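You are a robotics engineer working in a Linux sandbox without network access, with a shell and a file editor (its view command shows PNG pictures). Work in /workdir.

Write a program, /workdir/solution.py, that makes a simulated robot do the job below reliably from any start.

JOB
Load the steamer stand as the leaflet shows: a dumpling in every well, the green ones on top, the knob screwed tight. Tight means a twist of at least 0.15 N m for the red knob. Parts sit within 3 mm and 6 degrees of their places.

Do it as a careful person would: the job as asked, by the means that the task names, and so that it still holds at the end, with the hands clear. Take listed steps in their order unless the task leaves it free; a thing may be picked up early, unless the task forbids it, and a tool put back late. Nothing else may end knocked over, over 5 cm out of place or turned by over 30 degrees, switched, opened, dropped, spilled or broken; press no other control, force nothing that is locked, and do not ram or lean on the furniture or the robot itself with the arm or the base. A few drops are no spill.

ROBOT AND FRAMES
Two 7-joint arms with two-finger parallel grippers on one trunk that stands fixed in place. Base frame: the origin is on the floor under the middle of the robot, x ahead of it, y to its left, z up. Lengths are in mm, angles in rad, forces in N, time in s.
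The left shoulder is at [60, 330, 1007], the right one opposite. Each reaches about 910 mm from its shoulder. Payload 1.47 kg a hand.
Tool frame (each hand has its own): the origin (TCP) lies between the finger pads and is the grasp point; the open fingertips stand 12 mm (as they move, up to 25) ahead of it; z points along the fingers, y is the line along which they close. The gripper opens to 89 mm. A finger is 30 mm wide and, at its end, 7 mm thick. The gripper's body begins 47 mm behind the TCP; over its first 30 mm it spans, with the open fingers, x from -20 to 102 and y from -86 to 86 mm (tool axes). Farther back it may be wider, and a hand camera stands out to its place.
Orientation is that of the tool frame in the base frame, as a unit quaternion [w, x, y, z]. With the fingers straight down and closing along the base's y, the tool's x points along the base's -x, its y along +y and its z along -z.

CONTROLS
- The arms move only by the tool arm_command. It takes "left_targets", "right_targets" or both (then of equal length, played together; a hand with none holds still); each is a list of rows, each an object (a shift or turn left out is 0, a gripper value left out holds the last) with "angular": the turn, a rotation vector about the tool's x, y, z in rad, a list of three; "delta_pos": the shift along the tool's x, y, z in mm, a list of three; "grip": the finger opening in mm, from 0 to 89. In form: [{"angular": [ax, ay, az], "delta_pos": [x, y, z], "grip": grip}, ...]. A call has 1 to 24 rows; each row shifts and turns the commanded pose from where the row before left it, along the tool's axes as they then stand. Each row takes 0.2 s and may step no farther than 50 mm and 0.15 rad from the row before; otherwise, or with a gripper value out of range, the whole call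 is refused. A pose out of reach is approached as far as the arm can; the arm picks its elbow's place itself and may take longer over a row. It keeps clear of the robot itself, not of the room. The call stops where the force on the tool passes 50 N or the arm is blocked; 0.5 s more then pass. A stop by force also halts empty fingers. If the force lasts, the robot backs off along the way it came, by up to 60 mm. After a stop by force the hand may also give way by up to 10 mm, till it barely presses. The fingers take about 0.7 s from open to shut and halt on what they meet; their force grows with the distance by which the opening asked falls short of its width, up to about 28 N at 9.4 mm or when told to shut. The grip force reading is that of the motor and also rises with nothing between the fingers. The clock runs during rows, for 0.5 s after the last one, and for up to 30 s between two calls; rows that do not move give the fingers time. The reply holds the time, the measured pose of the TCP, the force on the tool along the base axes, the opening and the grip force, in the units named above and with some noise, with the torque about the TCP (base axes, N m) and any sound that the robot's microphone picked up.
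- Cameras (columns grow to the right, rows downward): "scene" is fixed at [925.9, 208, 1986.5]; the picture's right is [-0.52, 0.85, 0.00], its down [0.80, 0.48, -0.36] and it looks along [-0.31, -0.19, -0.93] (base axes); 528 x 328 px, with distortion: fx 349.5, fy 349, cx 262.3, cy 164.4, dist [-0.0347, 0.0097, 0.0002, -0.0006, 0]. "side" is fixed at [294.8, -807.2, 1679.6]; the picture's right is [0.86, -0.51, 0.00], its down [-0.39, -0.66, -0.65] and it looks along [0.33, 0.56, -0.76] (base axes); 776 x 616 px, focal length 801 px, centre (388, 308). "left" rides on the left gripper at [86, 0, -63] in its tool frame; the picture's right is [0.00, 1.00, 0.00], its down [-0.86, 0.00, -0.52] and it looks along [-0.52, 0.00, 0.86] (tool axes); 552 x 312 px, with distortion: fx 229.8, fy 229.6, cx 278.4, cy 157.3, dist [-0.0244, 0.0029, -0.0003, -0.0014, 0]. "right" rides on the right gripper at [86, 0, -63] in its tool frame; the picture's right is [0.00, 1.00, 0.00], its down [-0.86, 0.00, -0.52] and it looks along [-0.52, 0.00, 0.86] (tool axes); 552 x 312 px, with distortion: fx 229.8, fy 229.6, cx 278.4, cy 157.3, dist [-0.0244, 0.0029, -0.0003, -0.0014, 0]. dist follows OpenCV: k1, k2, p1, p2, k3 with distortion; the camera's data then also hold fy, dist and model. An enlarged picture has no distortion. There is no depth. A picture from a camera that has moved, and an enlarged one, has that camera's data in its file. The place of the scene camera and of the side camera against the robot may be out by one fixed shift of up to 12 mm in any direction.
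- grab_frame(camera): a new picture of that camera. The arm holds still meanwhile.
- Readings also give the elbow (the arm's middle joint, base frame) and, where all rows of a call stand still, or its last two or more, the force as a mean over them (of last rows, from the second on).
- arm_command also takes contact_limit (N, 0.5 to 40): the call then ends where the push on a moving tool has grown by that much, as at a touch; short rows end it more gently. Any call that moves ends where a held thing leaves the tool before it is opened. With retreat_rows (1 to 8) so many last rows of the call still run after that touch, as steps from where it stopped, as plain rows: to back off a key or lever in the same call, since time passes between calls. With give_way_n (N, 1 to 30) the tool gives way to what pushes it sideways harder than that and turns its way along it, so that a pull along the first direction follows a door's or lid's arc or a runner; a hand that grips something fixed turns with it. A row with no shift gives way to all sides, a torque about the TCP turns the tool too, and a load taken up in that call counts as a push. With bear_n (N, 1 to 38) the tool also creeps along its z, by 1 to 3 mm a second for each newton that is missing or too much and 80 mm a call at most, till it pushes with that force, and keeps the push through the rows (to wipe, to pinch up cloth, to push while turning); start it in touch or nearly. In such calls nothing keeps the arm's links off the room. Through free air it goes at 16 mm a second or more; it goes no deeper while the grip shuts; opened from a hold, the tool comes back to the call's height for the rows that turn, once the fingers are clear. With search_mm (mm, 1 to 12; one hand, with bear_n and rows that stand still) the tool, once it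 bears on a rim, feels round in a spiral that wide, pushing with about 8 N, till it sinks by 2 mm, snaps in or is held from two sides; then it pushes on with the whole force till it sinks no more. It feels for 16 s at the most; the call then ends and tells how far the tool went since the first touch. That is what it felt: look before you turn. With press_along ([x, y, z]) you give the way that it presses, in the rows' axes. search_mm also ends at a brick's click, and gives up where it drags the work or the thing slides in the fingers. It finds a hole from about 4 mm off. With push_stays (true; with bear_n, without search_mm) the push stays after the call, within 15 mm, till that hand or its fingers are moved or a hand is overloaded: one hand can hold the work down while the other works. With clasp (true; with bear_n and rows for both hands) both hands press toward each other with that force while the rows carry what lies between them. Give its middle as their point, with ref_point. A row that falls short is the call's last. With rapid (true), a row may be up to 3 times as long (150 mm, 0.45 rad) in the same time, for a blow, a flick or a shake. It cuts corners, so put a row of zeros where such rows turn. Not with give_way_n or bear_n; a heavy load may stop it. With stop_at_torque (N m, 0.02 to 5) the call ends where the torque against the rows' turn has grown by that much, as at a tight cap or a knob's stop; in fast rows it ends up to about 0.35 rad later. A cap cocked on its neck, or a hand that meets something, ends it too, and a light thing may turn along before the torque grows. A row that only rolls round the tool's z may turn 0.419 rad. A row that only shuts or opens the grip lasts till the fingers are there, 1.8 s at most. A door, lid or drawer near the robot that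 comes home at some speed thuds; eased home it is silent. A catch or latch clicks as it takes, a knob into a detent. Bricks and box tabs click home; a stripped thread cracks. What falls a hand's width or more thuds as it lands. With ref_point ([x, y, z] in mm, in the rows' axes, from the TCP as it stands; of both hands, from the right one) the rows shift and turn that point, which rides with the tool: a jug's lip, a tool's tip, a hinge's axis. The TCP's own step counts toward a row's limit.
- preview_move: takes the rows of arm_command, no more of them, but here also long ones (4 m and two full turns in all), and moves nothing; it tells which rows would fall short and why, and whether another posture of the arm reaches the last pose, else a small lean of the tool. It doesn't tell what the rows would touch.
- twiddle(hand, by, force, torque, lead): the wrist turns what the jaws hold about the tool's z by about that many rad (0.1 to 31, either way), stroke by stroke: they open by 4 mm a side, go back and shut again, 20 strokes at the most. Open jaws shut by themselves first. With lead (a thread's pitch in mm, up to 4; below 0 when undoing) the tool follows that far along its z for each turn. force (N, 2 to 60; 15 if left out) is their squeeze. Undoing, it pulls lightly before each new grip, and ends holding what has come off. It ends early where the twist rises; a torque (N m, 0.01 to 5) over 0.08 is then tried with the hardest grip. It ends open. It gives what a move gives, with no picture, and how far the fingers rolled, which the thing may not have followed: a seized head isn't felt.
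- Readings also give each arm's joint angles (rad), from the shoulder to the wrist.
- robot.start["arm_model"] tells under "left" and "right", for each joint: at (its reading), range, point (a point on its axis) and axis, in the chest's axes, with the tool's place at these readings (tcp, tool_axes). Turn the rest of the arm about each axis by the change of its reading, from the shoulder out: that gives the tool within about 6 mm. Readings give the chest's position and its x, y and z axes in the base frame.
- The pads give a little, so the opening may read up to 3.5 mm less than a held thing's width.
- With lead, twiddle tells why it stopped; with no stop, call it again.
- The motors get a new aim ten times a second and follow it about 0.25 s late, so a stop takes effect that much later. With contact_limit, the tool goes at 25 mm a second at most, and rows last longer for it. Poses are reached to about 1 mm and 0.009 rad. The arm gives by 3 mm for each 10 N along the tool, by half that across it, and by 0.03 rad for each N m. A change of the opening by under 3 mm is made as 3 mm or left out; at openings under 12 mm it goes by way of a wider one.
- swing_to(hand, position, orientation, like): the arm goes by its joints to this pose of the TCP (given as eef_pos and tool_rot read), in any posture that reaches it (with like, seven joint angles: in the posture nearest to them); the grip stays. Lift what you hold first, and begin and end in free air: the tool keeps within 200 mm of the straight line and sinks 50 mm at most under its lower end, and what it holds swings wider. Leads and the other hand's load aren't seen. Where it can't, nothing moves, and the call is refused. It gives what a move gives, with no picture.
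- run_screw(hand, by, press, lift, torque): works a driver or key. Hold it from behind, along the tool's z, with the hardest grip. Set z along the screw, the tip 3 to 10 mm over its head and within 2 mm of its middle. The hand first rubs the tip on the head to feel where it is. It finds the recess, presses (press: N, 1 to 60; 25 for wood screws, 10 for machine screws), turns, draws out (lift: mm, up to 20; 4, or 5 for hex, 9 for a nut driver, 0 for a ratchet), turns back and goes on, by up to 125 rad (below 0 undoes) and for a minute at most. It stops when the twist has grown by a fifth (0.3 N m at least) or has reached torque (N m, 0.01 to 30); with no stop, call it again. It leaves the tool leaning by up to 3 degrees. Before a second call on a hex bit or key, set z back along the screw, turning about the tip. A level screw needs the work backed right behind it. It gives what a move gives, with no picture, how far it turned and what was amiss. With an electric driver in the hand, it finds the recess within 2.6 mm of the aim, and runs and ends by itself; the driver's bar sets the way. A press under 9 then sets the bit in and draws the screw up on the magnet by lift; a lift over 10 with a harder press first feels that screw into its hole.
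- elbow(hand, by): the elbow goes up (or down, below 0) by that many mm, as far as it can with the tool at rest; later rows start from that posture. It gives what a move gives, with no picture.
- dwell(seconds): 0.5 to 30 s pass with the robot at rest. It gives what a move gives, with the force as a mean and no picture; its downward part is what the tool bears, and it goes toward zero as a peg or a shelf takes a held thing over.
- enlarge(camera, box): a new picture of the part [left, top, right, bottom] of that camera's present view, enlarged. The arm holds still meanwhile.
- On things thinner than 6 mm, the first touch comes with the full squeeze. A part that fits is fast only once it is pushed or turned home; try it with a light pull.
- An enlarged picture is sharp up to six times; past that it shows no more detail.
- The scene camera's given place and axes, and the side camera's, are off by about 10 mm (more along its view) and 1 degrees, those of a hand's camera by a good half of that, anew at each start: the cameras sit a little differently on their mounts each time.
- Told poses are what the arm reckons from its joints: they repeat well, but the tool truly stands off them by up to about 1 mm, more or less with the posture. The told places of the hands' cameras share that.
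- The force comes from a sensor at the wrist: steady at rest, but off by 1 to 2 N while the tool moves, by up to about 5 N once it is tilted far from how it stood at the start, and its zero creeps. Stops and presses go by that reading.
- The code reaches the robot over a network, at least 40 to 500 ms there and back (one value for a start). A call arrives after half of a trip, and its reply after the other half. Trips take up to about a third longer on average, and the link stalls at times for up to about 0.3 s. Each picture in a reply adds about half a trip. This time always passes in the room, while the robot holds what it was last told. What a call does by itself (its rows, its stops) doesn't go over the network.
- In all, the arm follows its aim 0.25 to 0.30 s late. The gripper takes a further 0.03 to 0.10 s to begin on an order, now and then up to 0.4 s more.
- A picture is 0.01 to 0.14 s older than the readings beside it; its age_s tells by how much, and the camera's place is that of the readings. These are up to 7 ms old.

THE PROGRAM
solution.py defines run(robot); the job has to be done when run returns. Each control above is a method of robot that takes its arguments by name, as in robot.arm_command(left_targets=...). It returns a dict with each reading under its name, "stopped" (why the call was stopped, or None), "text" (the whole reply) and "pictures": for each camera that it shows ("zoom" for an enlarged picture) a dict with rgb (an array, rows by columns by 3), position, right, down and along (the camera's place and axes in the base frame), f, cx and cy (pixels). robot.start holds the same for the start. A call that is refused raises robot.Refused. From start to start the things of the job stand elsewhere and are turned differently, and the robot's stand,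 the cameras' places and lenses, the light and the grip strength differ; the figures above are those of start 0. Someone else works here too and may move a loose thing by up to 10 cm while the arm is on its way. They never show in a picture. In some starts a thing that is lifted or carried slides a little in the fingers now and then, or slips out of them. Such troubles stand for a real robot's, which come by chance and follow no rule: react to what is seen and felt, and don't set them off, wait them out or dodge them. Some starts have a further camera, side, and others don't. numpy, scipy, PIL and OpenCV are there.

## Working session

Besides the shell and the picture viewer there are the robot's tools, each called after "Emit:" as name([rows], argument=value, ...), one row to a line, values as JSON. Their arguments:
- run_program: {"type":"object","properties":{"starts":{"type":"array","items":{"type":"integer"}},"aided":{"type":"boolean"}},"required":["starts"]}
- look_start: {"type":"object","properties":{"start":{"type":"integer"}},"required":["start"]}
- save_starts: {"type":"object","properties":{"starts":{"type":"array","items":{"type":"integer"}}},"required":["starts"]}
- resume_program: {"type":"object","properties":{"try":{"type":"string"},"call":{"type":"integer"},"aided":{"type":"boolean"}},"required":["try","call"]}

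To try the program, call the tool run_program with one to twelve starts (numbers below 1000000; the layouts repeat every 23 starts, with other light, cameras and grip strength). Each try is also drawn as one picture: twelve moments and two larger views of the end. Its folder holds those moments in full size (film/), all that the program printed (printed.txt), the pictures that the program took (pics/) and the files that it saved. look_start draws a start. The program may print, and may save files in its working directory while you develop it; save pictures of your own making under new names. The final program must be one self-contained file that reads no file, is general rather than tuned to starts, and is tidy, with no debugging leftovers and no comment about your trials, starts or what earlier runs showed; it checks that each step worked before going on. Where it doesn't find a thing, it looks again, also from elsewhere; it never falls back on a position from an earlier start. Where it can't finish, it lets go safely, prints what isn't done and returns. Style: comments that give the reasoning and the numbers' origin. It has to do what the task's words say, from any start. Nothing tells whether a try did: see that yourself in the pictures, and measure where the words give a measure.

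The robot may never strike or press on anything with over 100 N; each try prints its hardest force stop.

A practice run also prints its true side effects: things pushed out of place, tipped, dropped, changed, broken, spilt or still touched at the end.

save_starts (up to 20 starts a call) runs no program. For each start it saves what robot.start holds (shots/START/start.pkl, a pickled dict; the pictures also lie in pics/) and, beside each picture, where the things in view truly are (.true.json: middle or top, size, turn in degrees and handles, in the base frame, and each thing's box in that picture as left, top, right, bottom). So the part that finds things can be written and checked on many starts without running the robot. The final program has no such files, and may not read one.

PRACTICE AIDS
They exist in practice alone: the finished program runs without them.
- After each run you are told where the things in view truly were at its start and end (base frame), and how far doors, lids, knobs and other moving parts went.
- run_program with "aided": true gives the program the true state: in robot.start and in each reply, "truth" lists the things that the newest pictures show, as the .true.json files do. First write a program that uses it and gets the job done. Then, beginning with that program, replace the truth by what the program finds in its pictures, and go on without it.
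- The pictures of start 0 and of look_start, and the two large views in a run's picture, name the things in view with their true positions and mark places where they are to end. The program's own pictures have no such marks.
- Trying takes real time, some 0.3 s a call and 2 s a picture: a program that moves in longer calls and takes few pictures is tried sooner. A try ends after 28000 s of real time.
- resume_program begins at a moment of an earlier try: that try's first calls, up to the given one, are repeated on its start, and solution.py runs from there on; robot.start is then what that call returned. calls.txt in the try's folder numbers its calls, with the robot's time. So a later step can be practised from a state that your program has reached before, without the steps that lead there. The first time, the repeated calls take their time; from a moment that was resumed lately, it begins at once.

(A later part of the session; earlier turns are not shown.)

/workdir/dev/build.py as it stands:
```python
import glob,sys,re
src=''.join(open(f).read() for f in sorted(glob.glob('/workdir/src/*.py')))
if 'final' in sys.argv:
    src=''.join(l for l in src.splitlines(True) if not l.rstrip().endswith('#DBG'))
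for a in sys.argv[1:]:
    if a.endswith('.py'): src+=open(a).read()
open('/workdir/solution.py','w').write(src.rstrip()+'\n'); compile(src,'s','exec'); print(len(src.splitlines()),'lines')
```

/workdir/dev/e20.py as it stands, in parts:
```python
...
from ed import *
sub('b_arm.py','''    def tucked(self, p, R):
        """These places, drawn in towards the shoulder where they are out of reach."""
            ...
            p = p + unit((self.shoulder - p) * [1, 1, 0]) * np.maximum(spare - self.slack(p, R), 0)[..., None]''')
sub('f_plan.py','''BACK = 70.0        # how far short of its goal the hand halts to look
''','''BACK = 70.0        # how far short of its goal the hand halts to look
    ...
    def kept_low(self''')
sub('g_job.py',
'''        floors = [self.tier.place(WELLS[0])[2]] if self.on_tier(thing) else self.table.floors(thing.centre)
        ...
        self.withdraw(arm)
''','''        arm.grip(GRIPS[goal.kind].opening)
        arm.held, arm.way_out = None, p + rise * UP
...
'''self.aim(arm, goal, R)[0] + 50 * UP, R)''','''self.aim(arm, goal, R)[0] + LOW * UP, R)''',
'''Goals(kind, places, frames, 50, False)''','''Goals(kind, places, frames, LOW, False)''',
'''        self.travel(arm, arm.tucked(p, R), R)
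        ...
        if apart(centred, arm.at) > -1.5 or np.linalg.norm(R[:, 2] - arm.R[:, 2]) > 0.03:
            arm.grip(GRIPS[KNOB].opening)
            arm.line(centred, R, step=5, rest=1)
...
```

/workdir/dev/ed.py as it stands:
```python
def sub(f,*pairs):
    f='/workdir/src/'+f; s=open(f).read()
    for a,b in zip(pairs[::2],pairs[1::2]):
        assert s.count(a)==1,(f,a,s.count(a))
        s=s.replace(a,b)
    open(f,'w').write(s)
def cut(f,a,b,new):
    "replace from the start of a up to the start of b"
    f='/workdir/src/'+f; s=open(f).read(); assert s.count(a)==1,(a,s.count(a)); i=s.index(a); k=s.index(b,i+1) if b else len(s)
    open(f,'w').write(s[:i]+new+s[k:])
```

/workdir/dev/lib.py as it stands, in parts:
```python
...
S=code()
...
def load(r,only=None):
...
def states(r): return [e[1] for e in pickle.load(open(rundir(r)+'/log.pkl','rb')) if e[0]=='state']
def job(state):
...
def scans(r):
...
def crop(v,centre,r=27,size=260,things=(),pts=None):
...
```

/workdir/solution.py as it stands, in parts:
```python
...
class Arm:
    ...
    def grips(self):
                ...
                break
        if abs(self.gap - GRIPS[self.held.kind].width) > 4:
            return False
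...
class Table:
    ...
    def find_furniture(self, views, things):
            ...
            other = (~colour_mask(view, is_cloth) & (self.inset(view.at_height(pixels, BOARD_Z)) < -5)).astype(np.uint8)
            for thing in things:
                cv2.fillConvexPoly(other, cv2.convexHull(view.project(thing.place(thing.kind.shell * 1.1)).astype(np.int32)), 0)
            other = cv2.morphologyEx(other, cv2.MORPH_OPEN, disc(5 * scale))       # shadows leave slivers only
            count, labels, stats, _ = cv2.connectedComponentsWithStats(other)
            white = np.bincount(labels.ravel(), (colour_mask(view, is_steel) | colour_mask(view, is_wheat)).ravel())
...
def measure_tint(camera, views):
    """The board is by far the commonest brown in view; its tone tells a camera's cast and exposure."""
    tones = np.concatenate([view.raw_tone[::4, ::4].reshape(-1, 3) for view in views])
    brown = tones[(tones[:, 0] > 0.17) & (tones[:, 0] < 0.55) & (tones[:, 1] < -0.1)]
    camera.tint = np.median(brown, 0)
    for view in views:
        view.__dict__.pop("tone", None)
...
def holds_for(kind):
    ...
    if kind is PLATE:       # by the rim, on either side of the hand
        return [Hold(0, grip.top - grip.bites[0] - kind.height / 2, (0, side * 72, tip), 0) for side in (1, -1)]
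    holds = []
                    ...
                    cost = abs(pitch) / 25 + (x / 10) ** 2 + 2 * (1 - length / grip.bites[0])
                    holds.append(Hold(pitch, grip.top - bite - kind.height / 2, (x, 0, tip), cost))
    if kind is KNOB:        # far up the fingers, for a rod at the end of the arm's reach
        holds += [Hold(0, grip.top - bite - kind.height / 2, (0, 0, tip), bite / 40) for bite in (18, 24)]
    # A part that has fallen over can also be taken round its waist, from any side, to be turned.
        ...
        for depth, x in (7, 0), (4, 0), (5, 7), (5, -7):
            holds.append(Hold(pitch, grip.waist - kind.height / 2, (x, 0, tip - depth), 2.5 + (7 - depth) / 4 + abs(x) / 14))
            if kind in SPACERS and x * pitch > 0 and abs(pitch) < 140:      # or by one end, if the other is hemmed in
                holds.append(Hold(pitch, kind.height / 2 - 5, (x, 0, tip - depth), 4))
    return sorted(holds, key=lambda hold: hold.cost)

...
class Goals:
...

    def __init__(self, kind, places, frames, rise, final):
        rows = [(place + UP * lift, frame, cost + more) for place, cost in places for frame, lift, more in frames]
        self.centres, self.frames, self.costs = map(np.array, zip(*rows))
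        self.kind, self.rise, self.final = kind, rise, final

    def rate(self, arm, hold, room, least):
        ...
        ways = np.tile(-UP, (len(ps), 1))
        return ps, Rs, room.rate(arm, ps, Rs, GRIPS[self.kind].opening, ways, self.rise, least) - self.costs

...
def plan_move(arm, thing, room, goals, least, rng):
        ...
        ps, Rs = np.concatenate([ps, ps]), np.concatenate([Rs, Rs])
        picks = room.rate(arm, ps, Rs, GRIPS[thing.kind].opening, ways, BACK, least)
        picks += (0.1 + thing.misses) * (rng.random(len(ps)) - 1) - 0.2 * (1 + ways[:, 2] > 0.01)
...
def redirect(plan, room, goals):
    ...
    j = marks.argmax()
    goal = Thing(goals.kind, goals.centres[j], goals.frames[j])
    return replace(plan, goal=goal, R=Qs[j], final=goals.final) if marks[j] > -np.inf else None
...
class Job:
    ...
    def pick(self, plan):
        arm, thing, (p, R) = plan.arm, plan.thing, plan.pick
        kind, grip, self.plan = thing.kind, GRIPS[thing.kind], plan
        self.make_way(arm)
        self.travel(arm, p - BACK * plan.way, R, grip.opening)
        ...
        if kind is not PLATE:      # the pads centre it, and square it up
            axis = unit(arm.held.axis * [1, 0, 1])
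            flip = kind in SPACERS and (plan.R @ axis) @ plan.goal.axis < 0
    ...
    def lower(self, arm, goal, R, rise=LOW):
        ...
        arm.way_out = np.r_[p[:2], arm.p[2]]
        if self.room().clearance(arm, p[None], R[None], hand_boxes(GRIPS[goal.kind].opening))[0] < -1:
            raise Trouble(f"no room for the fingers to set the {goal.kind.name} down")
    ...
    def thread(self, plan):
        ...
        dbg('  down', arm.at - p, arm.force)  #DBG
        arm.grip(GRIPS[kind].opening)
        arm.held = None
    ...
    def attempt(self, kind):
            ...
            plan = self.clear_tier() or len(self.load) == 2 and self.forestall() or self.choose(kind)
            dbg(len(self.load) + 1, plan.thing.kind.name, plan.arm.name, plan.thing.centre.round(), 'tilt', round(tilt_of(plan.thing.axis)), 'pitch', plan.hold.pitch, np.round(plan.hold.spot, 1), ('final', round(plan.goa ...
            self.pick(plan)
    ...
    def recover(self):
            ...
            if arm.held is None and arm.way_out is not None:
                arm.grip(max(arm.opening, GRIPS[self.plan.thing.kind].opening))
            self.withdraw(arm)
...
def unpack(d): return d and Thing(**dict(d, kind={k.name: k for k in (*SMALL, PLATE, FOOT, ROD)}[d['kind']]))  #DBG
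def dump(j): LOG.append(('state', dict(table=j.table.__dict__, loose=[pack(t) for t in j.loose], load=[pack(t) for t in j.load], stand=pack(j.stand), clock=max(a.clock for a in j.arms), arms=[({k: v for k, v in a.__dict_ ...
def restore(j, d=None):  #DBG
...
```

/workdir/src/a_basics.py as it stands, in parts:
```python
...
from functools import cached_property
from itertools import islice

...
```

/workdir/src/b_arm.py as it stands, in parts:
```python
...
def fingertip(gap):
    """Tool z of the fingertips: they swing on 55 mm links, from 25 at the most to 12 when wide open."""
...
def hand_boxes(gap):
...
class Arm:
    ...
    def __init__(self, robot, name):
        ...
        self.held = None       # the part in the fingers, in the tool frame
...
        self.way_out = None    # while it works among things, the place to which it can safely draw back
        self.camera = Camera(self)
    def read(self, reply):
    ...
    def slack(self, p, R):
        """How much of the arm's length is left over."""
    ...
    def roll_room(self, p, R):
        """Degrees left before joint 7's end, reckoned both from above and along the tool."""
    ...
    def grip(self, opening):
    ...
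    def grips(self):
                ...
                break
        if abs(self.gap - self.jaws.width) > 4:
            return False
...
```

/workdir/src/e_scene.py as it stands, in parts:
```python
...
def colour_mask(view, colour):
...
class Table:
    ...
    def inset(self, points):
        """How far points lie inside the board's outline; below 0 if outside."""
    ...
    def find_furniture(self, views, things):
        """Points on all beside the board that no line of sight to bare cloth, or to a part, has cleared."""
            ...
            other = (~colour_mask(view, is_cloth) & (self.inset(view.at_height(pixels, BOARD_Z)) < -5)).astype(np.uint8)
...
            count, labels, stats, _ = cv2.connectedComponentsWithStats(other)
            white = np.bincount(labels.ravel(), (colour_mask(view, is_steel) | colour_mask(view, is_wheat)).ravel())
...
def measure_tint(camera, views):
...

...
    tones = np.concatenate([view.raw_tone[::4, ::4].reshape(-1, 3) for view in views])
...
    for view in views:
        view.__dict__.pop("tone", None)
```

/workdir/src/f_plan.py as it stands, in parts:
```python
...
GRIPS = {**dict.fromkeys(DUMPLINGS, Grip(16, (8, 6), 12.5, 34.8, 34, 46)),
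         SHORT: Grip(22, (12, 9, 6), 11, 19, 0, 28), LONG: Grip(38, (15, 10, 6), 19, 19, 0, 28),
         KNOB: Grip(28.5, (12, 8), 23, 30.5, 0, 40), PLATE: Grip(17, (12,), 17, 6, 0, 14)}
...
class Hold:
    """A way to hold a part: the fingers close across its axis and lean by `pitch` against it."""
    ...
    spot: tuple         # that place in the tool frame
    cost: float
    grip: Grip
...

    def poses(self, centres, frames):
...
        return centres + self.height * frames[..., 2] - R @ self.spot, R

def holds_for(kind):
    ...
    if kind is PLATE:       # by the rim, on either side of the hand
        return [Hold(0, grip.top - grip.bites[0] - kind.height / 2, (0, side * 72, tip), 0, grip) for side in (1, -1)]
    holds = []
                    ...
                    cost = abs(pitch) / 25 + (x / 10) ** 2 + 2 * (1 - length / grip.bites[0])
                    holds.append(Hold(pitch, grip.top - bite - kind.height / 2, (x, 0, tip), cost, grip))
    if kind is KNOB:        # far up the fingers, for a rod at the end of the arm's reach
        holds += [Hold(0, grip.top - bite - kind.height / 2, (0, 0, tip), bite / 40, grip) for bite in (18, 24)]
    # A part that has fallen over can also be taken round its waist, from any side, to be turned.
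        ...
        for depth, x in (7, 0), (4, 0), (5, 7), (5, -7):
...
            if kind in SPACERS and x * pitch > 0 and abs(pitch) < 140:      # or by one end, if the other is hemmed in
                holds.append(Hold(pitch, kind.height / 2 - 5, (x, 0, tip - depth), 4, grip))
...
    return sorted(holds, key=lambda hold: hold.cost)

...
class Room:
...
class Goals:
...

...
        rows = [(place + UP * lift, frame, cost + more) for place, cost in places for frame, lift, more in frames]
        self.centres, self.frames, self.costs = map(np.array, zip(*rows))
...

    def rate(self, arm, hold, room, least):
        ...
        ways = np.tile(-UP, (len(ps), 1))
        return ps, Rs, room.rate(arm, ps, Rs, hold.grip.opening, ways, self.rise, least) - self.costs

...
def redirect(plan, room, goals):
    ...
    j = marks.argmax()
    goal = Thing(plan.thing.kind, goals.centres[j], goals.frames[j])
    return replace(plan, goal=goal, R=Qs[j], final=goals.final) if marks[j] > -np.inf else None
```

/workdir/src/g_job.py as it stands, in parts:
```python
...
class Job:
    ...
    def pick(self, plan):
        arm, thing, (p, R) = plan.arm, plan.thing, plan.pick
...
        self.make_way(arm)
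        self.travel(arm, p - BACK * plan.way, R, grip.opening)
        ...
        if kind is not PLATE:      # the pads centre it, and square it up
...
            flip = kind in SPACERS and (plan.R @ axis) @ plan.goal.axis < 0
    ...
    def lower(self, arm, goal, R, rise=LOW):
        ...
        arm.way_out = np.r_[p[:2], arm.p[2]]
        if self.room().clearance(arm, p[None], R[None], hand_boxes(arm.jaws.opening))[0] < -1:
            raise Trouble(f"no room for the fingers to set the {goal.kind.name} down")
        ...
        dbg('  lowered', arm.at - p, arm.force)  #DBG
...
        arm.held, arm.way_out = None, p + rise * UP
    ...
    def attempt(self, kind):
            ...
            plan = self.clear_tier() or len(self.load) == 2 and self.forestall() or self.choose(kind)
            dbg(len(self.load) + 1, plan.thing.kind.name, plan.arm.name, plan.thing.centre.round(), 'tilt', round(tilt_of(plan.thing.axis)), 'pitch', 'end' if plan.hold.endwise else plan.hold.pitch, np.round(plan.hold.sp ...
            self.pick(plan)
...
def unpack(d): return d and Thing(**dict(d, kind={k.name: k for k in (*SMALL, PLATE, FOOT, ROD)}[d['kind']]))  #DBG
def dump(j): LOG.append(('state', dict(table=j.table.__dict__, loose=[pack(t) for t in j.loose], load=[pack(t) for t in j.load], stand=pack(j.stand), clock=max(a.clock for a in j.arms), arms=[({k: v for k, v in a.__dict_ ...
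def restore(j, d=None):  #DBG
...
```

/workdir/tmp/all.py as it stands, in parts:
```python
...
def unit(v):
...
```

View /workdir/tmp/m1.png

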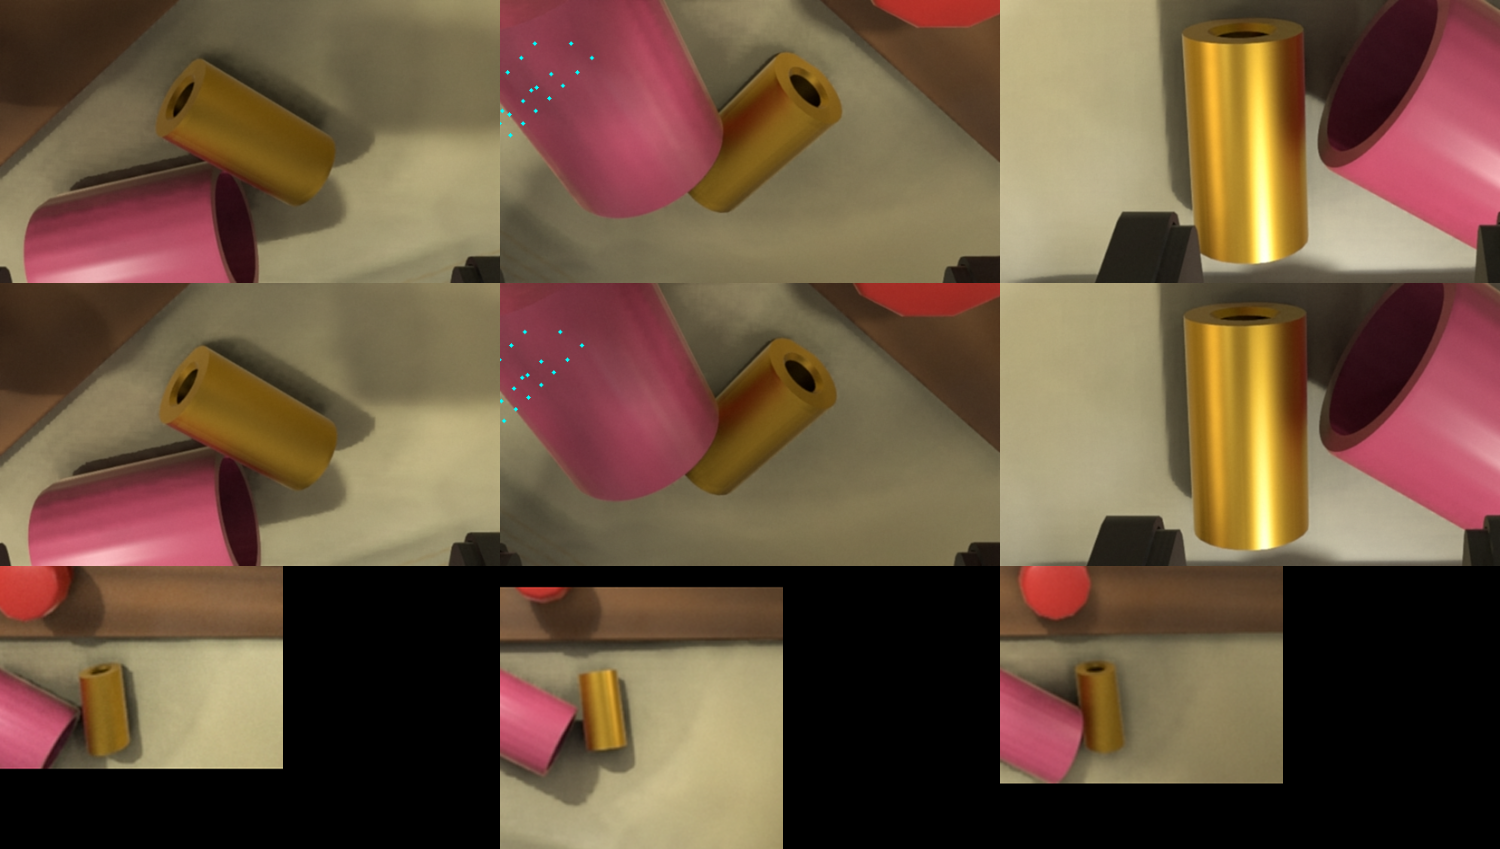

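```bash
cd /workdir && grep -n "GRIPS" src/*.py | cut -c1-190 && cat > dev/e21.py <<'E'
import sys; sys.path.insert(0,'dev')
from ed import *
sub('e_scene.py','''    """The board is by far the commonest brown in view; its tone tells a camera's cast and exposure."""
    tones = np.concatenate([view.raw_tone[::4, ::4].reshape(-1, 3) for view in views])
    brown = tones[(tones[:, 0] > 0.17) & (tones[:, 0] < 0.55) & (tones[:, 1] < -0.1)]
    camera.tint = np.median(brown, 0)
''','''    """The board's tone tells a camera's cast and exposure.

    Board and cloth are the commonest pair of hues that differ by 0.24 in red and 0.12 in blue, under any cast."""
    tones = np.concatenate([view.raw_tone[::4, ::4].reshape(-1, 3) for view in views])
    edges = np.arange(-1.5, 1.5, 0.02)
    counts = ndimage.gaussian_filter(np.histogram2d(tones[:, 0], tones[:, 1], [edges, edges])[0], (1.5, 3))
    pairs = counts * np.roll(counts, (12, -6), (0, 1))
    hue = edges[list(np.unravel_index(pairs.argmax(), pairs.shape))] + 0.01
    camera.tint = np.median(tones[(abs(tones[:, :2] - hue) < (0.13, 0.25)).all(1)], 0)
''',
'''            for thing in things:
                cv2.fillConvexPoly(other, cv2.convexHull(view.project(thing.place(thing.kind.shell * 1.1)).astype(np.int32)), 0)
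            other = cv2.morphologyEx(other, cv2.MORPH_OPEN, disc(5 * scale))       # shadows leave slivers only
''','''            for thing in (t for t in things if self.inset(t.centre) < t.kind.radius + 20):
                hull = cv2.convexHull(view.project(thing.place(thing.kind.shell * 1.1)).astype(np.int32))
                own = cv2.fillConvexPoly(np.zeros_like(other), hull, 1)
                if own.any():       # furniture may stand before a part of it
                    shown = cv2.dilate(own & colour_mask(view, thing.kind.colour), disc(2 * scale))
                    other[(own > 0) & ndimage.binary_fill_holes(shown)] = 0
            # Shadows leave slivers only.  Those go, and the corners of larger things stay.
            other &= cv2.dilate(cv2.erode(other, disc(5 * scale)), disc(7 * scale))
''')
sub('f_plan.py','''    cost: float

    def poses(self, centres, frames):
        R = frames @ attitude(0, self.pitch)
''','''    cost: float
    grip: Grip
    endwise: bool = False       # the fingers close along its axis instead

    def poses(self, centres, frames):
        R = frames @ turn((1, 0, 0), 90 * self.endwise) @ attitude(0, self.pitch)
''',
'''(0, side * 72, tip), 0) for side''','''(0, side * 72, tip), 0, grip) for side''',
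'''(x, 0, tip), cost))''','''(x, 0, tip), cost, grip))''',
'''bite / 40) for bite''','''bite / 40, grip) for bite''',
'''            holds.append(Hold(pitch, grip.waist - kind.height / 2, (x, 0, tip - depth), 2.5 + (7 - depth) / 4 + abs(x) / 14))
''','''            cost = 2.5 + (7 - depth) / 4 + abs(x) / 14
            holds.append(Hold(pitch, grip.waist - kind.height / 2, (x, 0, tip - depth), cost, grip))
''',
'''(x, 0, tip - depth), 4))
''','''(x, 0, tip - depth), 4, grip))
    if kind not in DUMPLINGS:       # or between its ends, if something lies close along its side
        ends = replace(grip, width=kind.height - 1, opening=kind.height + 8)
        holds += [Hold(0, 0, (x, 0, fingertip(ends.width) - 5), 4 + abs(x) / 14, ends, True) for x in (0, 6, -6, 11, -11)]
''',
'''GRIPS[self.kind].opening, ways''','''hold.grip.opening, ways''',
'''GRIPS[thing.kind].opening, ways''','''hold.grip.opening, ways''',
'''    def __init__(self, kind, places, frames, rise, final):''','''    def __init__(self, places, frames, rise, final):''',
'''        self.kind, self.rise, self.final = kind, rise, final''','''        self.rise, self.final = rise, final''',
'''Thing(goals.kind, goals''','''Thing(plan.thing.kind, goals''')
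sub('b_arm.py','''        self.way_out = None ''','''        self.jaws = None       # the openings that go with it
        self.way_out = None ''','GRIPS[self.held.kind].width','self.jaws.width')
sub('g_job.py','''        kind, grip, self.plan = thing.kind, GRIPS[thing.kind], plan
''','''        kind, grip = thing.kind, plan.hold.grip
        self.plan, arm.jaws = plan, grip
''','''            axis = unit(arm.held.axis * [1, 0, 1])''','''            axis = unit(arm.held.axis * ([0, 1, 0] if plan.hold.endwise else [1, 0, 1]))''',
'hand_boxes(GRIPS[goal.kind].opening)','hand_boxes(arm.jaws.opening)','arm.grip(GRIPS[goal.kind].opening)','arm.grip(arm.jaws.opening)',
'arm.grip(GRIPS[kind].opening)','arm.grip(arm.jaws.opening)','arm.grip(GRIPS[KNOB].opening)','arm.grip(arm.jaws.opening)','GRIPS[self.plan.thing.kind].opening','arm.jaws.opening')
s=open('src/g_job.py').read().replace('Goals(kind, ','Goals('); open('src/g_job.py','w').write(s)
sub('g_job.py',"if k not in ('robot', 'camera', 'held')","if k not in ('robot', 'camera', 'held', 'jaws')","'pitch', plan.hold.pitch,","'pitch', 'end' if plan.hold.endwise else plan.hold.pitch,")
E
python3 dev/e21.py && cat > dev/t6.py <<'E'
from lib import *
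import time
from scipy.spatial import cKDTree
def show(p,t0): print('  ',p and (p.thing.kind.name,p.arm.name,p.thing.centre.round(),p.hold.pitch,p.hold.endwise,np.round(p.hold.spot),p.final,p.goal.centre.round(),round(S.tilt_of(p.goal.axis)),round(p.mark,1)),round(time.time()-t0,1))
ims=[];lab=[]
for r in sys.argv[1:]:
    j=job([s for s in states(r) if len(s['load'])==2][0]); j0=job(states(r)[0]); old=j0.table.furniture
    Z,W=scans(r)[0]; t0=time.time(); j.table.find_furniture(Z[:26]+W[2:8],[j0.stand,*j0.loose]); new=j.table.furniture
    print(r,len(old),len(new),round(time.time()-t0,1))
    j.inspect=lambda t:j.swap(t,S.replace(t,sure=True))
    for t in [t for k in S.SMALL for t in j.stock(k)]:
        P=t.place(t.kind.shell); d=[cKDTree(F).query(P)[0].min().round(1) for F in (old,new)]
        if min(d)<25:
            print(' ',t.kind.name,t.centre.round(),d); t0=time.time(); show(j.fetch(t),t0)
            v=min(Z,key=lambda v:S.apart(v.C,t.centre)+1000*(not v.holds(v.project(t.centre),30)))
            near=lambda F:v.project(F[(S.apart(F,t.centre)<60)&(F[:,2]<790)])
            ims.append(crop(v,t.centre,50,300,pts=[(near(new),(255,255,0)),(near(old),(255,0,0))])); lab.append(r)
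montage(ims,'tmp/m1.png',5,1,lab)
E
python3 dev/t6.py 035_start100 035_start101 035_start102 035_start113 035_start93 035_start104 034_start4
```

```text
src/b_arm.py:240:        if abs(self.gap - GRIPS[self.held.kind].width) > 4:
src/f_plan.py:15:GRIPS = {**dict.fromkeys(DUMPLINGS, Grip(16, (8, 6), 12.5, 34.8, 34, 46)),
src/f_plan.py:39:    grip = GRIPS[kind]
src/f_plan.py:63:HOLDS = {kind: holds_for(kind) for kind in GRIPS}
src/f_plan.py:190:        return ps, Rs, room.rate(arm, ps, Rs, GRIPS[self.kind].opening, ways, self.rise, least) - self.costs
src/f_plan.py:222:        picks = room.rate(arm, ps, Rs, GRIPS[thing.kind].opening, ways, BACK, least)
src/g_job.py:367:        kind, grip, self.plan = thing.kind, GRIPS[thing.kind], plan
src/g_job.py:434:        if self.room().clearance(arm, p[None], R[None], hand_boxes(GRIPS[goal.kind].opening))[0] < -1:
src/g_job.py:441:        arm.grip(GRIPS[goal.kind].opening)
src/g_job.py:532:        arm.grip(GRIPS[kind].opening)
src/g_job.py:591:        arm.grip(GRIPS[KNOB].opening)
src/g_job.py:637:                arm.grip(max(arm.opening, GRIPS[self.plan.thing.kind].opening))
035_start100 18104 18167 1.8
  long spacer [ 767. -144.  769.] [np.float64(7.0), np.float64(3.1)]
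   None 2.9
035_start101 18222 17918 1.9
  wheat dumpling [ 634. -533.  774.] [np.float64(4.4), np.float64(2.5)]
   ('wheat dumpling', 'right', array([ 634., -533.,  774.]), 0, False, array([10.,  0., 24.]), False, array([480., 125., 784.]), 0, np.float64(-1.0)) 0.4
035_start102 20638 19730 1.9
  knob [ 886. -148.  774.] [np.float64(7.2), np.float64(7.2)]
   ('knob', 'right', array([ 886., -148.,  774.]), 28, False, array([-5.,  0., 25.]), False, array([570., -25., 784.]), 0, np.float64(-3.9)) 0.1
035_start113 19108 19091 1.5
035_start93 20202 19752 1.9
  green dumpling [ 534. -430.  773.] [np.float64(18.7), np.float64(18.7)]
   ('green dumpling', 'right', array([ 534., -430.,  773.]), -135, False, array([ 0.,  0., 17.]), False, array([525., -40., 788.]), 85, np.float64(-7.8)) 0.7
035_start104 19443 18666 1.7
034_start4 19820 18760 1.5
  wheat dumpling [ 696. -480.  774.] [np.float64(4.3), np.float64(2.6)]
   ('wheat dumpling', 'right', array([ 696., -480.,  774.]), -10, False, array([ 5.,  0., 24.]), False, array([585., 200., 784.]), 0, np.float64(-6.7)) 0.3
```

View /workdir/tmp/m1.png

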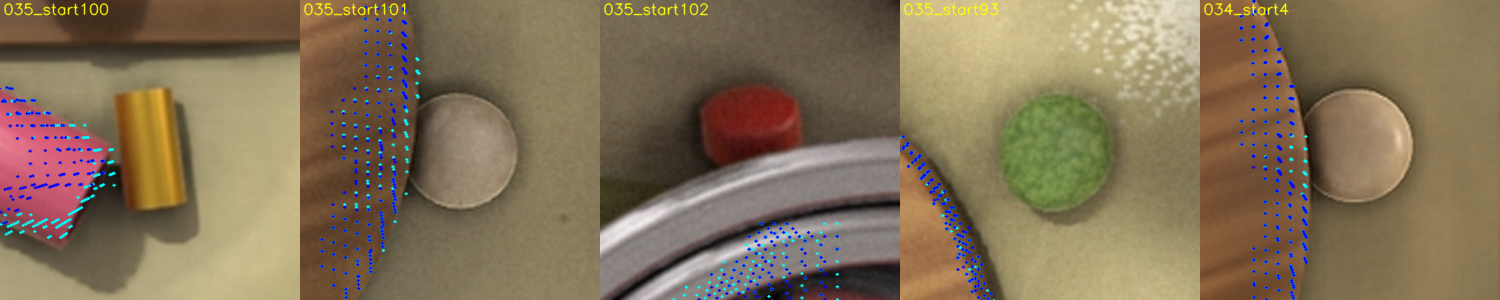

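```bash
cd /workdir && cat > dev/t7.py <<'E'
from lib import *
r='035_start100'
j=job([s for s in states(r) if len(s['load'])==2][0]); j0=job(states(r)[0])
Z,W=scans(r)[0]; j.table.find_furniture(Z[:26]+W[2:8],[j0.stand,*j0.loose])
t=[t for t in j.loose if t.kind is S.LONG and t.centre[0]>700][0]; t.centre=np.array([765.1,-143.7,769]); t.frame=S.swing(S.heading(7.))
room=j.room(t); pickle.dump(j.table.furniture,open('tmp/f100.pkl','wb'))
rolls=np.arange(0,360,7.5)
grasps=S.turn(S.UP,7)@S.turn((0,1,0),90)@S.turn(S.UP,rolls); grasps=np.concatenate([grasps,grasps@S.turn((1,0,0),180)])
for h in [h for h in S.HOLDS[S.LONG] if h.endwise][::2]:
    ps,Rs=h.poses(t.centre,grasps)
    for a in j.arms[1:]:
        for p,R in zip(ps,Rs):
            if R[2,2]<-.7 and a.slack(p,R)>-10:
                B=S.hand_boxes(46)
                print(h.spot[0],a.name,R[:,2],R[:,0],'slack',a.slack(p,R).round(),'roll',a.roll_room(p,R).round(),[round(float(room.clearance(a,p[None],R[None],b[None])[0])) for b in B])
E
python3 dev/t7.py
```

```text
0 right [ 0. -0. -1.] [-0.12  0.99 -0.  ] slack -5.0 roll 98.0 [-3, -3, 6, 6, 0, -1, 6, 6, 6, 6, 6, 6, 6, 6, 6, 6, 6, 6]
0 right [-0.02  0.13 -0.99] [-0.12  0.98  0.13] slack -1.0 roll 95.0 [-3, -4, 6, 6, -1, 1, 6, 6, 6, 6, 6, -3, 6, 6, 6, 6, 6, 6]
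0 right [-0.03  0.26 -0.97] [-0.12  0.96  0.26] slack 2.0 roll 93.0 [-3, -4, 6, 3, -7, 3, 4, 6, 6, 6, 6, -4, 0, 6, 6, 6, 6, 6]
0 right [-0.05  0.38 -0.92] [-0.11  0.92  0.38] slack 2.0 roll 90.0 [-3, -4, 3, 2, -7, 3, 3, 6, 6, 6, 2, -5, -8, 6, 6, 6, 6, 6]
0 right [-0.06  0.5  -0.87] [-0.11  0.86  0.5 ] slack 2.0 roll 87.0 [-3, -4, 1, 1, -7, 2, 2, 6, 6, 6, 4, -7, -16, 6, 6, 6, 6, 6]
0 right [-0.07  0.6  -0.79] [-0.1   0.79  0.61] slack -1.0 roll 85.0 [-3, -4, -2, 0, -5, 0, 1, 5, 5, 6, 3, -8, -16, 6, 6, 6, 6, 6]
0 right [-0.09  0.7  -0.71] [-0.09  0.7   0.71] slack -5.0 roll 82.0 [-3, -4, -3, -1, -7, -1, -1, 2, 5, 5, 1, -9, -16, 6, 6, 6, 6, 6]
0 right [ 0. -0. -1.] [ 0.12 -0.99  0.  ] slack -5.0 roll 82.0 [-1, 6, 6, 6, 6, -3, -3, 6, 6, 0, 6, 6, 6, 6, 6, 6, 6, 6]
0 right [-0.02  0.13 -0.99] [ 0.12 -0.98 -0.13] slack -1.0 roll 82.0 [1, 6, 6, 6, 6, -3, -4, 6, 6, -1, 6, -3, 6, 6, 6, 6, 6, 6]
0 right [-0.03  0.26 -0.97] [ 0.12 -0.96 -0.26] slack 2.0 roll 83.0 [3, 4, 6, 6, 6, -3, -4, 6, 3, -7, 6, -4, 0, 6, 6, 6, 6, 6]
0 right [-0.05  0.38 -0.92] [ 0.11 -0.92 -0.38] slack 2.0 roll 83.0 [3, 3, 6, 6, 6, -3, -4, 3, 2, -7, 2, -5, -8, 6, 6, 6, 6, 6]
0 right [-0.06  0.5  -0.87] [ 0.11 -0.86 -0.5 ] slack 2.0 roll 83.0 [2, 2, 6, 6, 6, -3, -4, 1, 1, -7, 4, -7, -16, 6, 6, 6, 6, 6]
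0 right [-0.07  0.6  -0.79] [ 0.1  -0.79 -0.61] slack -1.0 roll 83.0 [0, 1, 5, 5, 6, -3, -4, -2, 0, -5, 3, -8, -17, 6, 6, 3, -1, 6]
0 right [-0.09  0.7  -0.71] [ 0.09 -0.7  -0.71] slack -5.0 roll 83.0 [-1, -1, 2, 5, 5, -3, -4, -3, -1, -7, 1, -9, -17, 6, 6, -9, -10, 6]
-6 right [ 0. -0. -1.] [-0.12  0.99 -0.  ] slack -6.0 roll 98.0 [-2, 3, 6, 6, 3, -1, 6, 6, 6, 6, 6, 6, 6, 6, 6, 6, 6, 6]
-6 right [-0.02  0.13 -0.99] [-0.12  0.98  0.13] slack -1.0 roll 96.0 [-3, 2, 6, 6, 0, 2, 6, 6, 6, 6, 6, 2, 6, 6, 6, 6, 6, 6]
-6 right [-0.03  0.26 -0.97] [-0.12  0.96  0.26] slack 1.0 roll 93.0 [-3, 1, 6, 4, -3, 3, 6, 6, 6, 6, 6, -4, 2, 6, 6, 6, 6, 6]
-6 right [-0.05  0.38 -0.92] [-0.11  0.92  0.38] slack 2.0 roll 91.0 [-3, -1, 6, 3, -4, 4, 6, 6, 6, 6, 2, -5, -4, 6, 6, 6, 6, 6]
-6 right [-0.06  0.5  -0.87] [-0.11  0.86  0.5 ] slack 2.0 roll 88.0 [-3, -3, 3, 1, -6, 4, 5, 6, 6, 6, 4, -7, -12, 6, 6, 6, 6, 6]
-6 right [-0.07  0.6  -0.79] [-0.1   0.79  0.61] slack -0.0 roll 85.0 [-3, -4, 0, 0, -5, 4, 4, 6, 6, 6, 3, -8, -16, 6, 6, 6, 6, 6]
-6 right [-0.09  0.7  -0.71] [-0.09  0.7   0.71] slack -4.0 roll 83.0 [-3, -4, -2, 0, -6, 3, 4, 5, 5, 6, 1, -9, -16, 6, 6, 6, 6, 6]
-6 right [ 0.02 -0.13 -0.99] [ 0.12 -0.98  0.13] slack -9.0 roll 80.0 [3, 6, 6, 6, 6, -3, -4, 6, 6, 3, 6, 6, 6, 6, 6, 6, 6, 6]
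-6 right [ 0. -0. -1.] [ 0.12 -0.99  0.  ] slack -4.0 roll 83.0 [3, 6, 6, 6, 6, -3, -4, 6, 6, 0, 6, 6, 6, 6, 6, 6, 6, 6]
-6 right [-0.02  0.13 -0.99] [ 0.12 -0.98 -0.13] slack -0.0 roll 83.0 [3, 5, 6, 6, 6, -3, -4, 6, 4, -3, 4, -3, 6, 6, 6, 6, 6, 6]
-6 right [-0.03  0.26 -0.97] [ 0.12 -0.96 -0.26] slack 2.0 roll 83.0 [3, 3, 6, 6, 6, -3, -4, 5, 3, -4, 0, -4, -1, 6, 6, 6, 6, 6]
-6 right [-0.05  0.38 -0.92] [ 0.11 -0.92 -0.38] slack 2.0 roll 83.0 [1, 1, 6, 6, 6, -3, -4, 2, 2, -6, 2, -6, -9, 6, 6, 6, 6, 6]
-6 right [-0.06  0.5  -0.87] [ 0.11 -0.86 -0.5 ] slack 1.0 roll 83.0 [-1, -1, 4, 6, 6, -3, -4, 0, 1, -5, 4, -8, -16, 6, 6, 6, 6, 6]
-6 right [-0.07  0.6  -0.79] [ 0.1  -0.79 -0.61] slack -1.0 roll 83.0 [-4, -3, 2, 5, 6, -4, -3, -2, 0, -6, 3, -9, -17, 6, 6, -3, -2, 6]
-6 right [-0.09  0.7  -0.71] [ 0.09 -0.7  -0.71] slack -6.0 roll 84.0 [-5, -5, -2, 2, 2, -5, -3, -4, -1, -7, 1, -9, -16, 6, 6, -13, -9, 6]
-11 right [ 0. -0. -1.] [-0.12  0.99 -0.  ] slack -7.0 roll 99.0 [1, 6, 6, 6, 6, -1, 6, 6, 6, 6, 6, 6, 6, 6, 6, 6, 6, 6]
-11 right [-0.02  0.13 -0.99] [-0.12  0.98  0.13] slack -2.0 roll 96.0 [0, 6, 6, 6, 0, 2, 6, 6, 6, 6, 6, 6, 6, 6, 6, 6, 6, 6]
-11 right [-0.03  0.26 -0.97] [-0.12  0.96  0.26] slack 1.0 roll 94.0 [-1, 6, 6, 5, -1, 3, 6, 6, 6, 6, 6, -3, 3, 6, 6, 6, 6, 6]
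-11 right [-0.05  0.38 -0.92] [-0.11  0.92  0.38] slack 2.0 roll 91.0 [-3, 4, 6, 4, -7, 4, 6, 6, 6, 6, 5, -4, -4, 6, 6, 6, 6, 6]
-11 right [-0.06  0.5  -0.87] [-0.11  0.86  0.5 ] slack 2.0 roll 88.0 [-3, 2, 5, 2, -6, 4, 6, 6, 6, 6, 4, -5, -11, 6, 6, 6, 6, 6]
-11 right [-0.07  0.6  -0.79] [-0.1   0.79  0.61] slack 0.0 roll 86.0 [-3, 0, 2, 0, -8, 4, 6, 6, 6, 6, 3, -7, -16, 6, 6, 6, 6, 6]
-11 right [-0.09  0.7  -0.71] [-0.09  0.7   0.71] slack -3.0 roll 83.0 [-3, -3, -1, 0, -5, 4, 6, 6, 6, 6, 1, -8, -16, 6, 6, 6, 6, 6]
-11 right [ 0.02 -0.13 -0.99] [ 0.12 -0.98  0.13] slack -9.0 roll 81.0 [4, 6, 6, 6, 6, -3, -4, 6, 6, 0, 6, 6, 6, 6, 6, 6, 6, 6]
-11 right [ 0. -0. -1.] [ 0.12 -0.99  0.  ] slack -4.0 roll 83.0 [4, 6, 6, 6, 6, -3, -4, 6, 6, -1, 6, 1, 6, 6, 6, 6, 6, 6]
-11 right [-0.02  0.13 -0.99] [ 0.12 -0.98 -0.13] slack 0.0 roll 83.0 [4, 4, 6, 6, 6, -3, -4, 6, 4, -7, 4, -4, 6, 6, 6, 6, 6, 6]
-11 right [-0.03  0.26 -0.97] [ 0.12 -0.96 -0.26] slack 2.0 roll 83.0 [2, 2, 6, 6, 6, -3, -4, 3, 2, -8, 0, -5, -1, 6, 6, 6, 6, 6]
-11 right [-0.05  0.38 -0.92] [ 0.11 -0.92 -0.38] slack 2.0 roll 84.0 [-1, -1, 4, 6, 6, -3, -2, 2, -1, -7, 2, -7, -10, 6, 6, 6, 6, 6]
-11 right [-0.06  0.5  -0.87] [ 0.11 -0.86 -0.5 ] slack 1.0 roll 84.0 [-4, -4, 2, 6, 6, -4, -3, 0, 0, -6, 3, -8, -16, 6, 6, 6, 6, 6]
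-11 right [-0.07  0.6  -0.79] [ 0.1  -0.79 -0.61] slack -2.0 roll 84.0 [-7, -6, -1, 2, 2, -7, -3, -2, 0, -8, 2, -9, -17, 6, 6, -7, -3, 6]
-11 right [-0.09  0.7  -0.71] [ 0.09 -0.7  -0.71] slack -6.0 roll 84.0 [-9, -8, -3, -1, 1, -9, -3, -4, -2, -6, 1, -9, -15, 6, 6, -14, -10, 6]
```

```bash
cd /workdir && cat > dev/e22.py <<'E'
import sys; sys.path.insert(0,'dev')
from ed import *
sub('f_plan.py','''    endwise: bool = False       # the fingers close along its axis instead
''','''    endwise: float = 0       # about 90 degrees where they close along its axis instead
''','90 * self.endwise','self.endwise',
'''        holds += [Hold(0, 0, (x, 0, fingertip(ends.width) - 5), 4 + abs(x) / 14, ends, True) for x in (0, 6, -6, 11, -11)]
''','''        holds += [Hold(0, 0, (x, 0, fingertip(ends.width) - 5), 4 + abs(x) / 14 + abs(lean) / 16, ends, 90 + lean)
                  for x in (0, 8, -8, 13, -13) for lean in (0, 8, -8)]
''')
E
python3 dev/e22.py && python3 dev/t6.py 035_start100 && cat > dev/t8.py <<'E'
from lib import *
r='035_start100'
j=job([s for s in states(r) if len(s['load'])==2][0]); j.table.furniture=pickle.load(open('tmp/f100.pkl','rb'))
t=[t for t in j.loose if t.kind is S.LONG and t.centre[0]>700][0]; t.centre=np.array([765.1,-143.7,769]); t.frame=S.swing(S.heading(7.))
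for least in S.CLEARANCES:
    p=j.best_plan(t,j.spare_goals(t,True),least); print(least,p and (p.hold,p.pick[1][:,2],p.mark,p.goal.centre))
E
python3 dev/t8.py
```

```text
035_start100 18104 18167 2.2
  long spacer [ 767. -144.  769.] [np.float64(7.0), np.float64(3.1)]
   None 3.2
4 None
2 None
0.5 None
-1.5 None
```

```bash
cd /workdir && sed -i 's/if h.endwise\]\[::2\]/if h.endwise and h.endwise!=90 and abs(h.spot[0])>7]/; s/R\[2,2\]<-.7 and a.slack(p,R)>-10/R[2,2]<-.93 and a.slack(p,R)>4 and h.endwise==82/' dev/t7.py && python3 dev/t7.py; python3 - <<'E'
import pickle,numpy as np
F=pickle.load(open('/workdir/tmp/f100.pkl','rb'))
for x in range(742,830,4):
    m=(abs(F[:,0]-x)<1.5)&(F[:,1]>-200)&(F[:,1]<-120)
    print(x,[int(F[m&(F[:,2]==z),1].max()) if (m&(F[:,2]==z)).any() else None for z in (761,769,777,785,793,801,805)])
E
```

```text
8 right [ 0.17 -0.24 -0.96] [ 0.12 -0.96  0.26] slack 17.0 roll 76.0 [-11, -3, 6, 6, 6, -1, 6, 6, 6, 6, 6, 6, 6, 6, 6, 6, 6, 6]
8 right [ 0.15 -0.11 -0.98] [ 0.12 -0.98  0.13] slack 24.0 roll 79.0 [-8, 0, 6, 6, 6, -1, 6, 6, 6, 6, 6, 6, 6, 6, 6, 6, 6, 6]
8 right [ 0.14  0.02 -0.99] [ 0.12 -0.99  0.  ] slack 30.0 roll 81.0 [-5, 2, 6, 6, 6, -1, 5, 6, 6, 6, 6, 6, 6, 6, 6, 6, 6, 6]
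8 right [ 0.12  0.15 -0.98] [ 0.12 -0.98 -0.13] slack 35.0 roll 81.0 [-2, 2, 6, 6, 6, -3, 4, 6, 6, 6, 6, 6, 6, 6, 6, 6, 6, 6]
8 right [ 0.11  0.27 -0.96] [ 0.12 -0.96 -0.26] slack 37.0 roll 81.0 [1, 2, 6, 6, 6, -3, 3, 6, 6, 0, 6, 6, 6, 6, 6, 6, 6, 6]
-8 right [ 0.17 -0.24 -0.96] [ 0.12 -0.96  0.26] slack 21.0 roll 78.0 [3, 2, 6, 6, 6, -3, -2, 6, 6, 6, 6, 6, 6, 6, 6, 6, 6, 6]
-8 right [ 0.15 -0.11 -0.98] [ 0.12 -0.98  0.13] slack 27.0 roll 80.0 [4, 2, 6, 6, 6, -3, -2, 6, 6, 6, 6, 6, 6, 6, 6, 6, 6, 6]
-8 right [ 0.14  0.02 -0.99] [ 0.12 -0.99  0.  ] slack 33.0 roll 82.0 [4, 2, 6, 6, 6, -3, -3, 6, 6, 6, 6, 6, 6, 6, 6, 6, 6, 6]
-8 right [ 0.12  0.15 -0.98] [ 0.12 -0.98 -0.13] slack 36.0 roll 82.0 [2, 0, 6, 5, 6, -3, -3, 5, 6, -1, 6, 6, 6, 6, 6, 6, 6, 6]
-8 right [ 0.11  0.27 -0.96] [ 0.12 -0.96 -0.26] slack 38.0 roll 82.0 [-1, -3, 6, 2, 6, -3, -3, 3, 6, -3, 6, 1, 4, 6, 6, 6, 6, 6]
13 right [ 0.17 -0.24 -0.96] [ 0.12 -0.96  0.26] slack 16.0 roll 76.0 [-12, -4, 6, 6, 3, 4, 6, 6, 6, 6, 6, 6, 6, 6, 6, 6, 6, 6]
13 right [ 0.15 -0.11 -0.98] [ 0.12 -0.98  0.13] slack 23.0 roll 78.0 [-9, -1, 6, 6, 6, 3, 6, 6, 6, 6, 6, 6, 6, 6, 6, 6, 6, 6]
13 right [ 0.14  0.02 -0.99] [ 0.12 -0.99  0.  ] slack 29.0 roll 81.0 [-5, 2, 6, 6, 6, 3, 6, 6, 6, 6, 6, 6, 6, 6, 6, 6, 6, 6]
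13 right [ 0.12  0.15 -0.98] [ 0.12 -0.98 -0.13] slack 34.0 roll 81.0 [-1, 2, 6, 6, 6, 2, 6, 6, 6, 6, 6, 6, 6, 6, 6, 6, 6, 6]
13 right [ 0.11  0.27 -0.96] [ 0.12 -0.96 -0.26] slack 37.0 roll 81.0 [2, 3, 6, 6, 6, 1, 6, 6, 6, 2, 6, 6, 6, 6, 6, 6, 6, 6]
-13 right [ 0.17 -0.24 -0.96] [ 0.12 -0.96  0.26] slack 22.0 roll 78.0 [4, 3, 6, 6, 6, -3, -2, 6, 6, 6, 6, 6, 6, 6, 6, 6, 6, 6]
-13 right [ 0.15 -0.11 -0.98] [ 0.12 -0.98  0.13] slack 28.0 roll 80.0 [4, 2, 6, 6, 6, -3, -3, 6, 6, 6, 6, 6, 6, 6, 6, 6, 6, 6]
-13 right [ 0.14  0.02 -0.99] [ 0.12 -0.99  0.  ] slack 33.0 roll 83.0 [4, 2, 6, 6, 6, -3, -3, 6, 6, 3, 6, 6, 6, 6, 6, 6, 6, 6]
-13 right [ 0.12  0.15 -0.98] [ 0.12 -0.98 -0.13] slack 37.0 roll 83.0 [1, -1, 6, 5, 6, -3, -3, 4, 6, -1, 6, 6, 6, 6, 6, 6, 6, 6]
-13 right [ 0.11  0.27 -0.96] [ 0.12 -0.96 -0.26] slack 38.0 roll 82.0 [-2, -4, 6, 1, 6, -3, -3, 1, 6, -4, 6, 1, 3, 6, 6, 6, 6, 6]
742 [None, None, None, -196, None, None, None]
746 [None, None, -192, -188, -196, None, None]
750 [None, -192, -184, -180, -188, -196, None]
754 [-192, -184, -176, -176, -184, -192, -196]
758 [-188, -176, -168, -168, -180, -188, -192]
762 [-180, -168, -164, -164, -168, -180, -184]
766 [-172, -164, -156, -160, -164, -168, -172]
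770 [-164, -160, -156, -156, -160, -168, -172]
774 [-164, -156, -156, -160, -164, -168, -172]
778 [-164, -156, -164, -160, -164, -168, -172]
782 [-164, -168, -164, -164, -164, -168, -172]
786 [-168, -168, -168, -168, -168, -176, -180]
790 [-172, -172, -172, -168, -172, None, None]
794 [-184, -172, -172, None, None, None, None]
798 [None, None, None, None, None, None, None]
802 [None, None, None, None, None, None, None]
806 [None, None, None, None, None, None, None]
810 [None, None, None, None, None, None, None]
814 [None, None, None, None, None, None, None]
818 [None, None, None, None, None, None, None]
822 [None, None, None, None, None, None, None]
826 [None, None, None, None, None, None, None]
```

```bash
cd /workdir && cat > dev/e22.py <<'E'
import sys; sys.path.insert(0,'dev')
from ed import *
sub('f_plan.py','''        holds += [Hold(0, 0, (x, 0, fingertip(ends.width) - 5), 4 + abs(x) / 14 + abs(lean) / 16, ends, 90 + lean)
                  for x in (0, 8, -8, 13, -13) for lean in (0, 8, -8)]
''','''        for x, depth, lean in product((0, 8, -8, 13, -13), (5, 2), (0, 5, -5)):
            cost = 5 + abs(x) / 14 - depth / 5 + abs(lean) / 10
            holds.append(Hold(0, 0, (x, 0, fingertip(ends.width) - depth), cost, ends, 90 + lean))
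''','opening=kind.height + 8','opening=kind.height + 6')
sub('a_basics.py','import islice','import islice, product')
E
python3 dev/e22.py && python3 dev/t8.py
```

```text
4 None
2 None
0.5 None
-1.5 None
```

```bash
cd /workdir && cat >> dev/t8.py <<'E'
room=j.room(t); a=j.arms[1]; G=j.spare_goals(t,True)
grasps=S.turn(S.UP,7)@S.turn((0,1,0),90)@S.turn(S.UP,np.arange(0,360,15)); grasps=np.concatenate([grasps,grasps@S.turn((1,0,0),180)])
for h in [h for h in S.HOLDS[S.LONG] if h.endwise and abs(h.spot[0])>10]:
    ps,Rs=h.poses(t.centre,grasps)
    for p,R in zip(ps,Rs):
        B=S.hand_boxes(44)
        if R[2,2]<-.8 and a.slack(p,R)>4 and room.clearance(a,p[None],R[None],B)[0]>-1.5:
            print(h.spot,h.endwise,R[:,2],[room.clearance(a,p-np.outer([0,12,36,60,70],w),np.array([R]*5),B).round() for w in (-S.UP,R[:,2])],G.rate(a,h,room,2)[2].max())
E
python3 dev/t8.py
```

```text
4 None
2 None
0.5 None
-1.5 None
(13, 0, 19.225086445297627) 85 [ 0.06  0.27 -0.96] [array([1., 4., 6., 6., 6.]), array([1., 1., 1., 6., 6.])] -inf
(-13, 0, 19.225086445297627) 95 [ 0.06  0.27 -0.96] [array([1., 4., 6., 6., 6.]), array([1., 1., 1., 6., 6.])] -inf
(13, 0, 22.225086445297627) 85 [ 0.09  0.01 -1.  ] [array([-1.,  5.,  6.,  6.,  6.]), array([-1.,  5.,  6.,  6.,  6.])] -inf
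(13, 0, 22.225086445297627) 85 [ 0.06  0.27 -0.96] [array([1., 4., 6., 6., 6.]), array([1., 1., 1., 6., 6.])] -inf
(-13, 0, 22.225086445297627) 95 [ 0.09  0.01 -1.  ] [array([-1.,  5.,  6.,  6.,  6.]), array([-1.,  5.,  6.,  6.,  6.])] -inf
(-13, 0, 22.225086445297627) 95 [ 0.06  0.27 -0.96] [array([1., 4., 6., 6., 6.]), array([1., 1., 1., 6., 6.])] -inf
```

```bash
cd /workdir && cat > dev/e22.py <<'E'
import sys; sys.path.insert(0,'dev')
from ed import *
sub('f_plan.py','''Hold(0, 0, (x, 0, fingertip(ends.width) - depth), cost, ends, 90 + lean)''','''Hold(90 + lean, 0, (x, 0, fingertip(ends.width) - depth), cost, ends, True)''',
'''    endwise: float = 0       # about 90 degrees where they close along its axis instead
''','''    endwise: bool = False       # the fingers close along its axis instead
''','frames @ turn((1, 0, 0), self.endwise) @ attitude(0, self.pitch)','frames @ attitude(0, self.pitch) @ turn(UP, 90 * self.endwise)')
E
python3 dev/e22.py && python3 dev/t8.py | head -4 && python3 dev/build.py; grep -h '^  vents' runs/035*/dbg.txt | awk '{print $2, ($3>=4)}' | sort | uniq -c; grep -h '^  enter' runs/035*/dbg.txt | grep -c False; grep -h '^  rod' runs/035*/dbg.txt | sed 's/.*\] \([0-9.]*\) \[.*/\1/' | sort -n | head -8 | tr '\n' ' '; echo; for r in 034 035; do grep -h '^  held' runs/$r*/dbg.txt | python3 -c "
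import sys,re,numpy as np
M=[np.array(re.findall(r'moved \[(.*?)\]',l)[0].split(),float) for l in sys.stdin if abs(float(re.findall(r'\[(.*?)\]',l)[0].split()[1]))<20]
M=np.linalg.norm(M,axis=1); print(len(M),np.sort(M)[-14:].round(1))"; done
```

```text
4 None
2 None
0.5 (Hold(pitch=95, height=0, spot=(-13, 0, 19.225086445297627), cost=5.428571428571429, grip=Grip(top=38, bites=(15, 10, 6), waist=19, width=np.int64(37), closed=0, opening=np.int64(44)), endwise=True), array([ 0.06,  0.27, -0.96]), np.float64(-15.041397411353504), array([525.,  50., 779.]))
-1.5 (Hold(pitch=95, height=0, spot=(-13, 0, 19.225086445297627), cost=5.428571428571429, grip=Grip(top=38, bites=(15, 10, 6), waist=19, width=np.int64(37), closed=0, opening=np.int64(44)), endwise=True), array([ 0.06,  0.27, -0.96]), np.float64(-15.058932914316486), array([525.,  50., 779.]))
2093 lines
      8 45.0 0
     96 45.0 1
      8 70.0 0
0
0.21 0.24 0.31 0.46 0.64 0.76 0.76 0.79 
197 [2.8 2.8 2.8 2.8 2.9 2.9 3.  3.1 3.2 3.2 6.3 7.1 8.7 9. ]
170 [1.9 2.  2.1 2.1 2.2 2.2 2.3 2.6 2.7 2.7 3.1 3.3 5.8 6.8]
```

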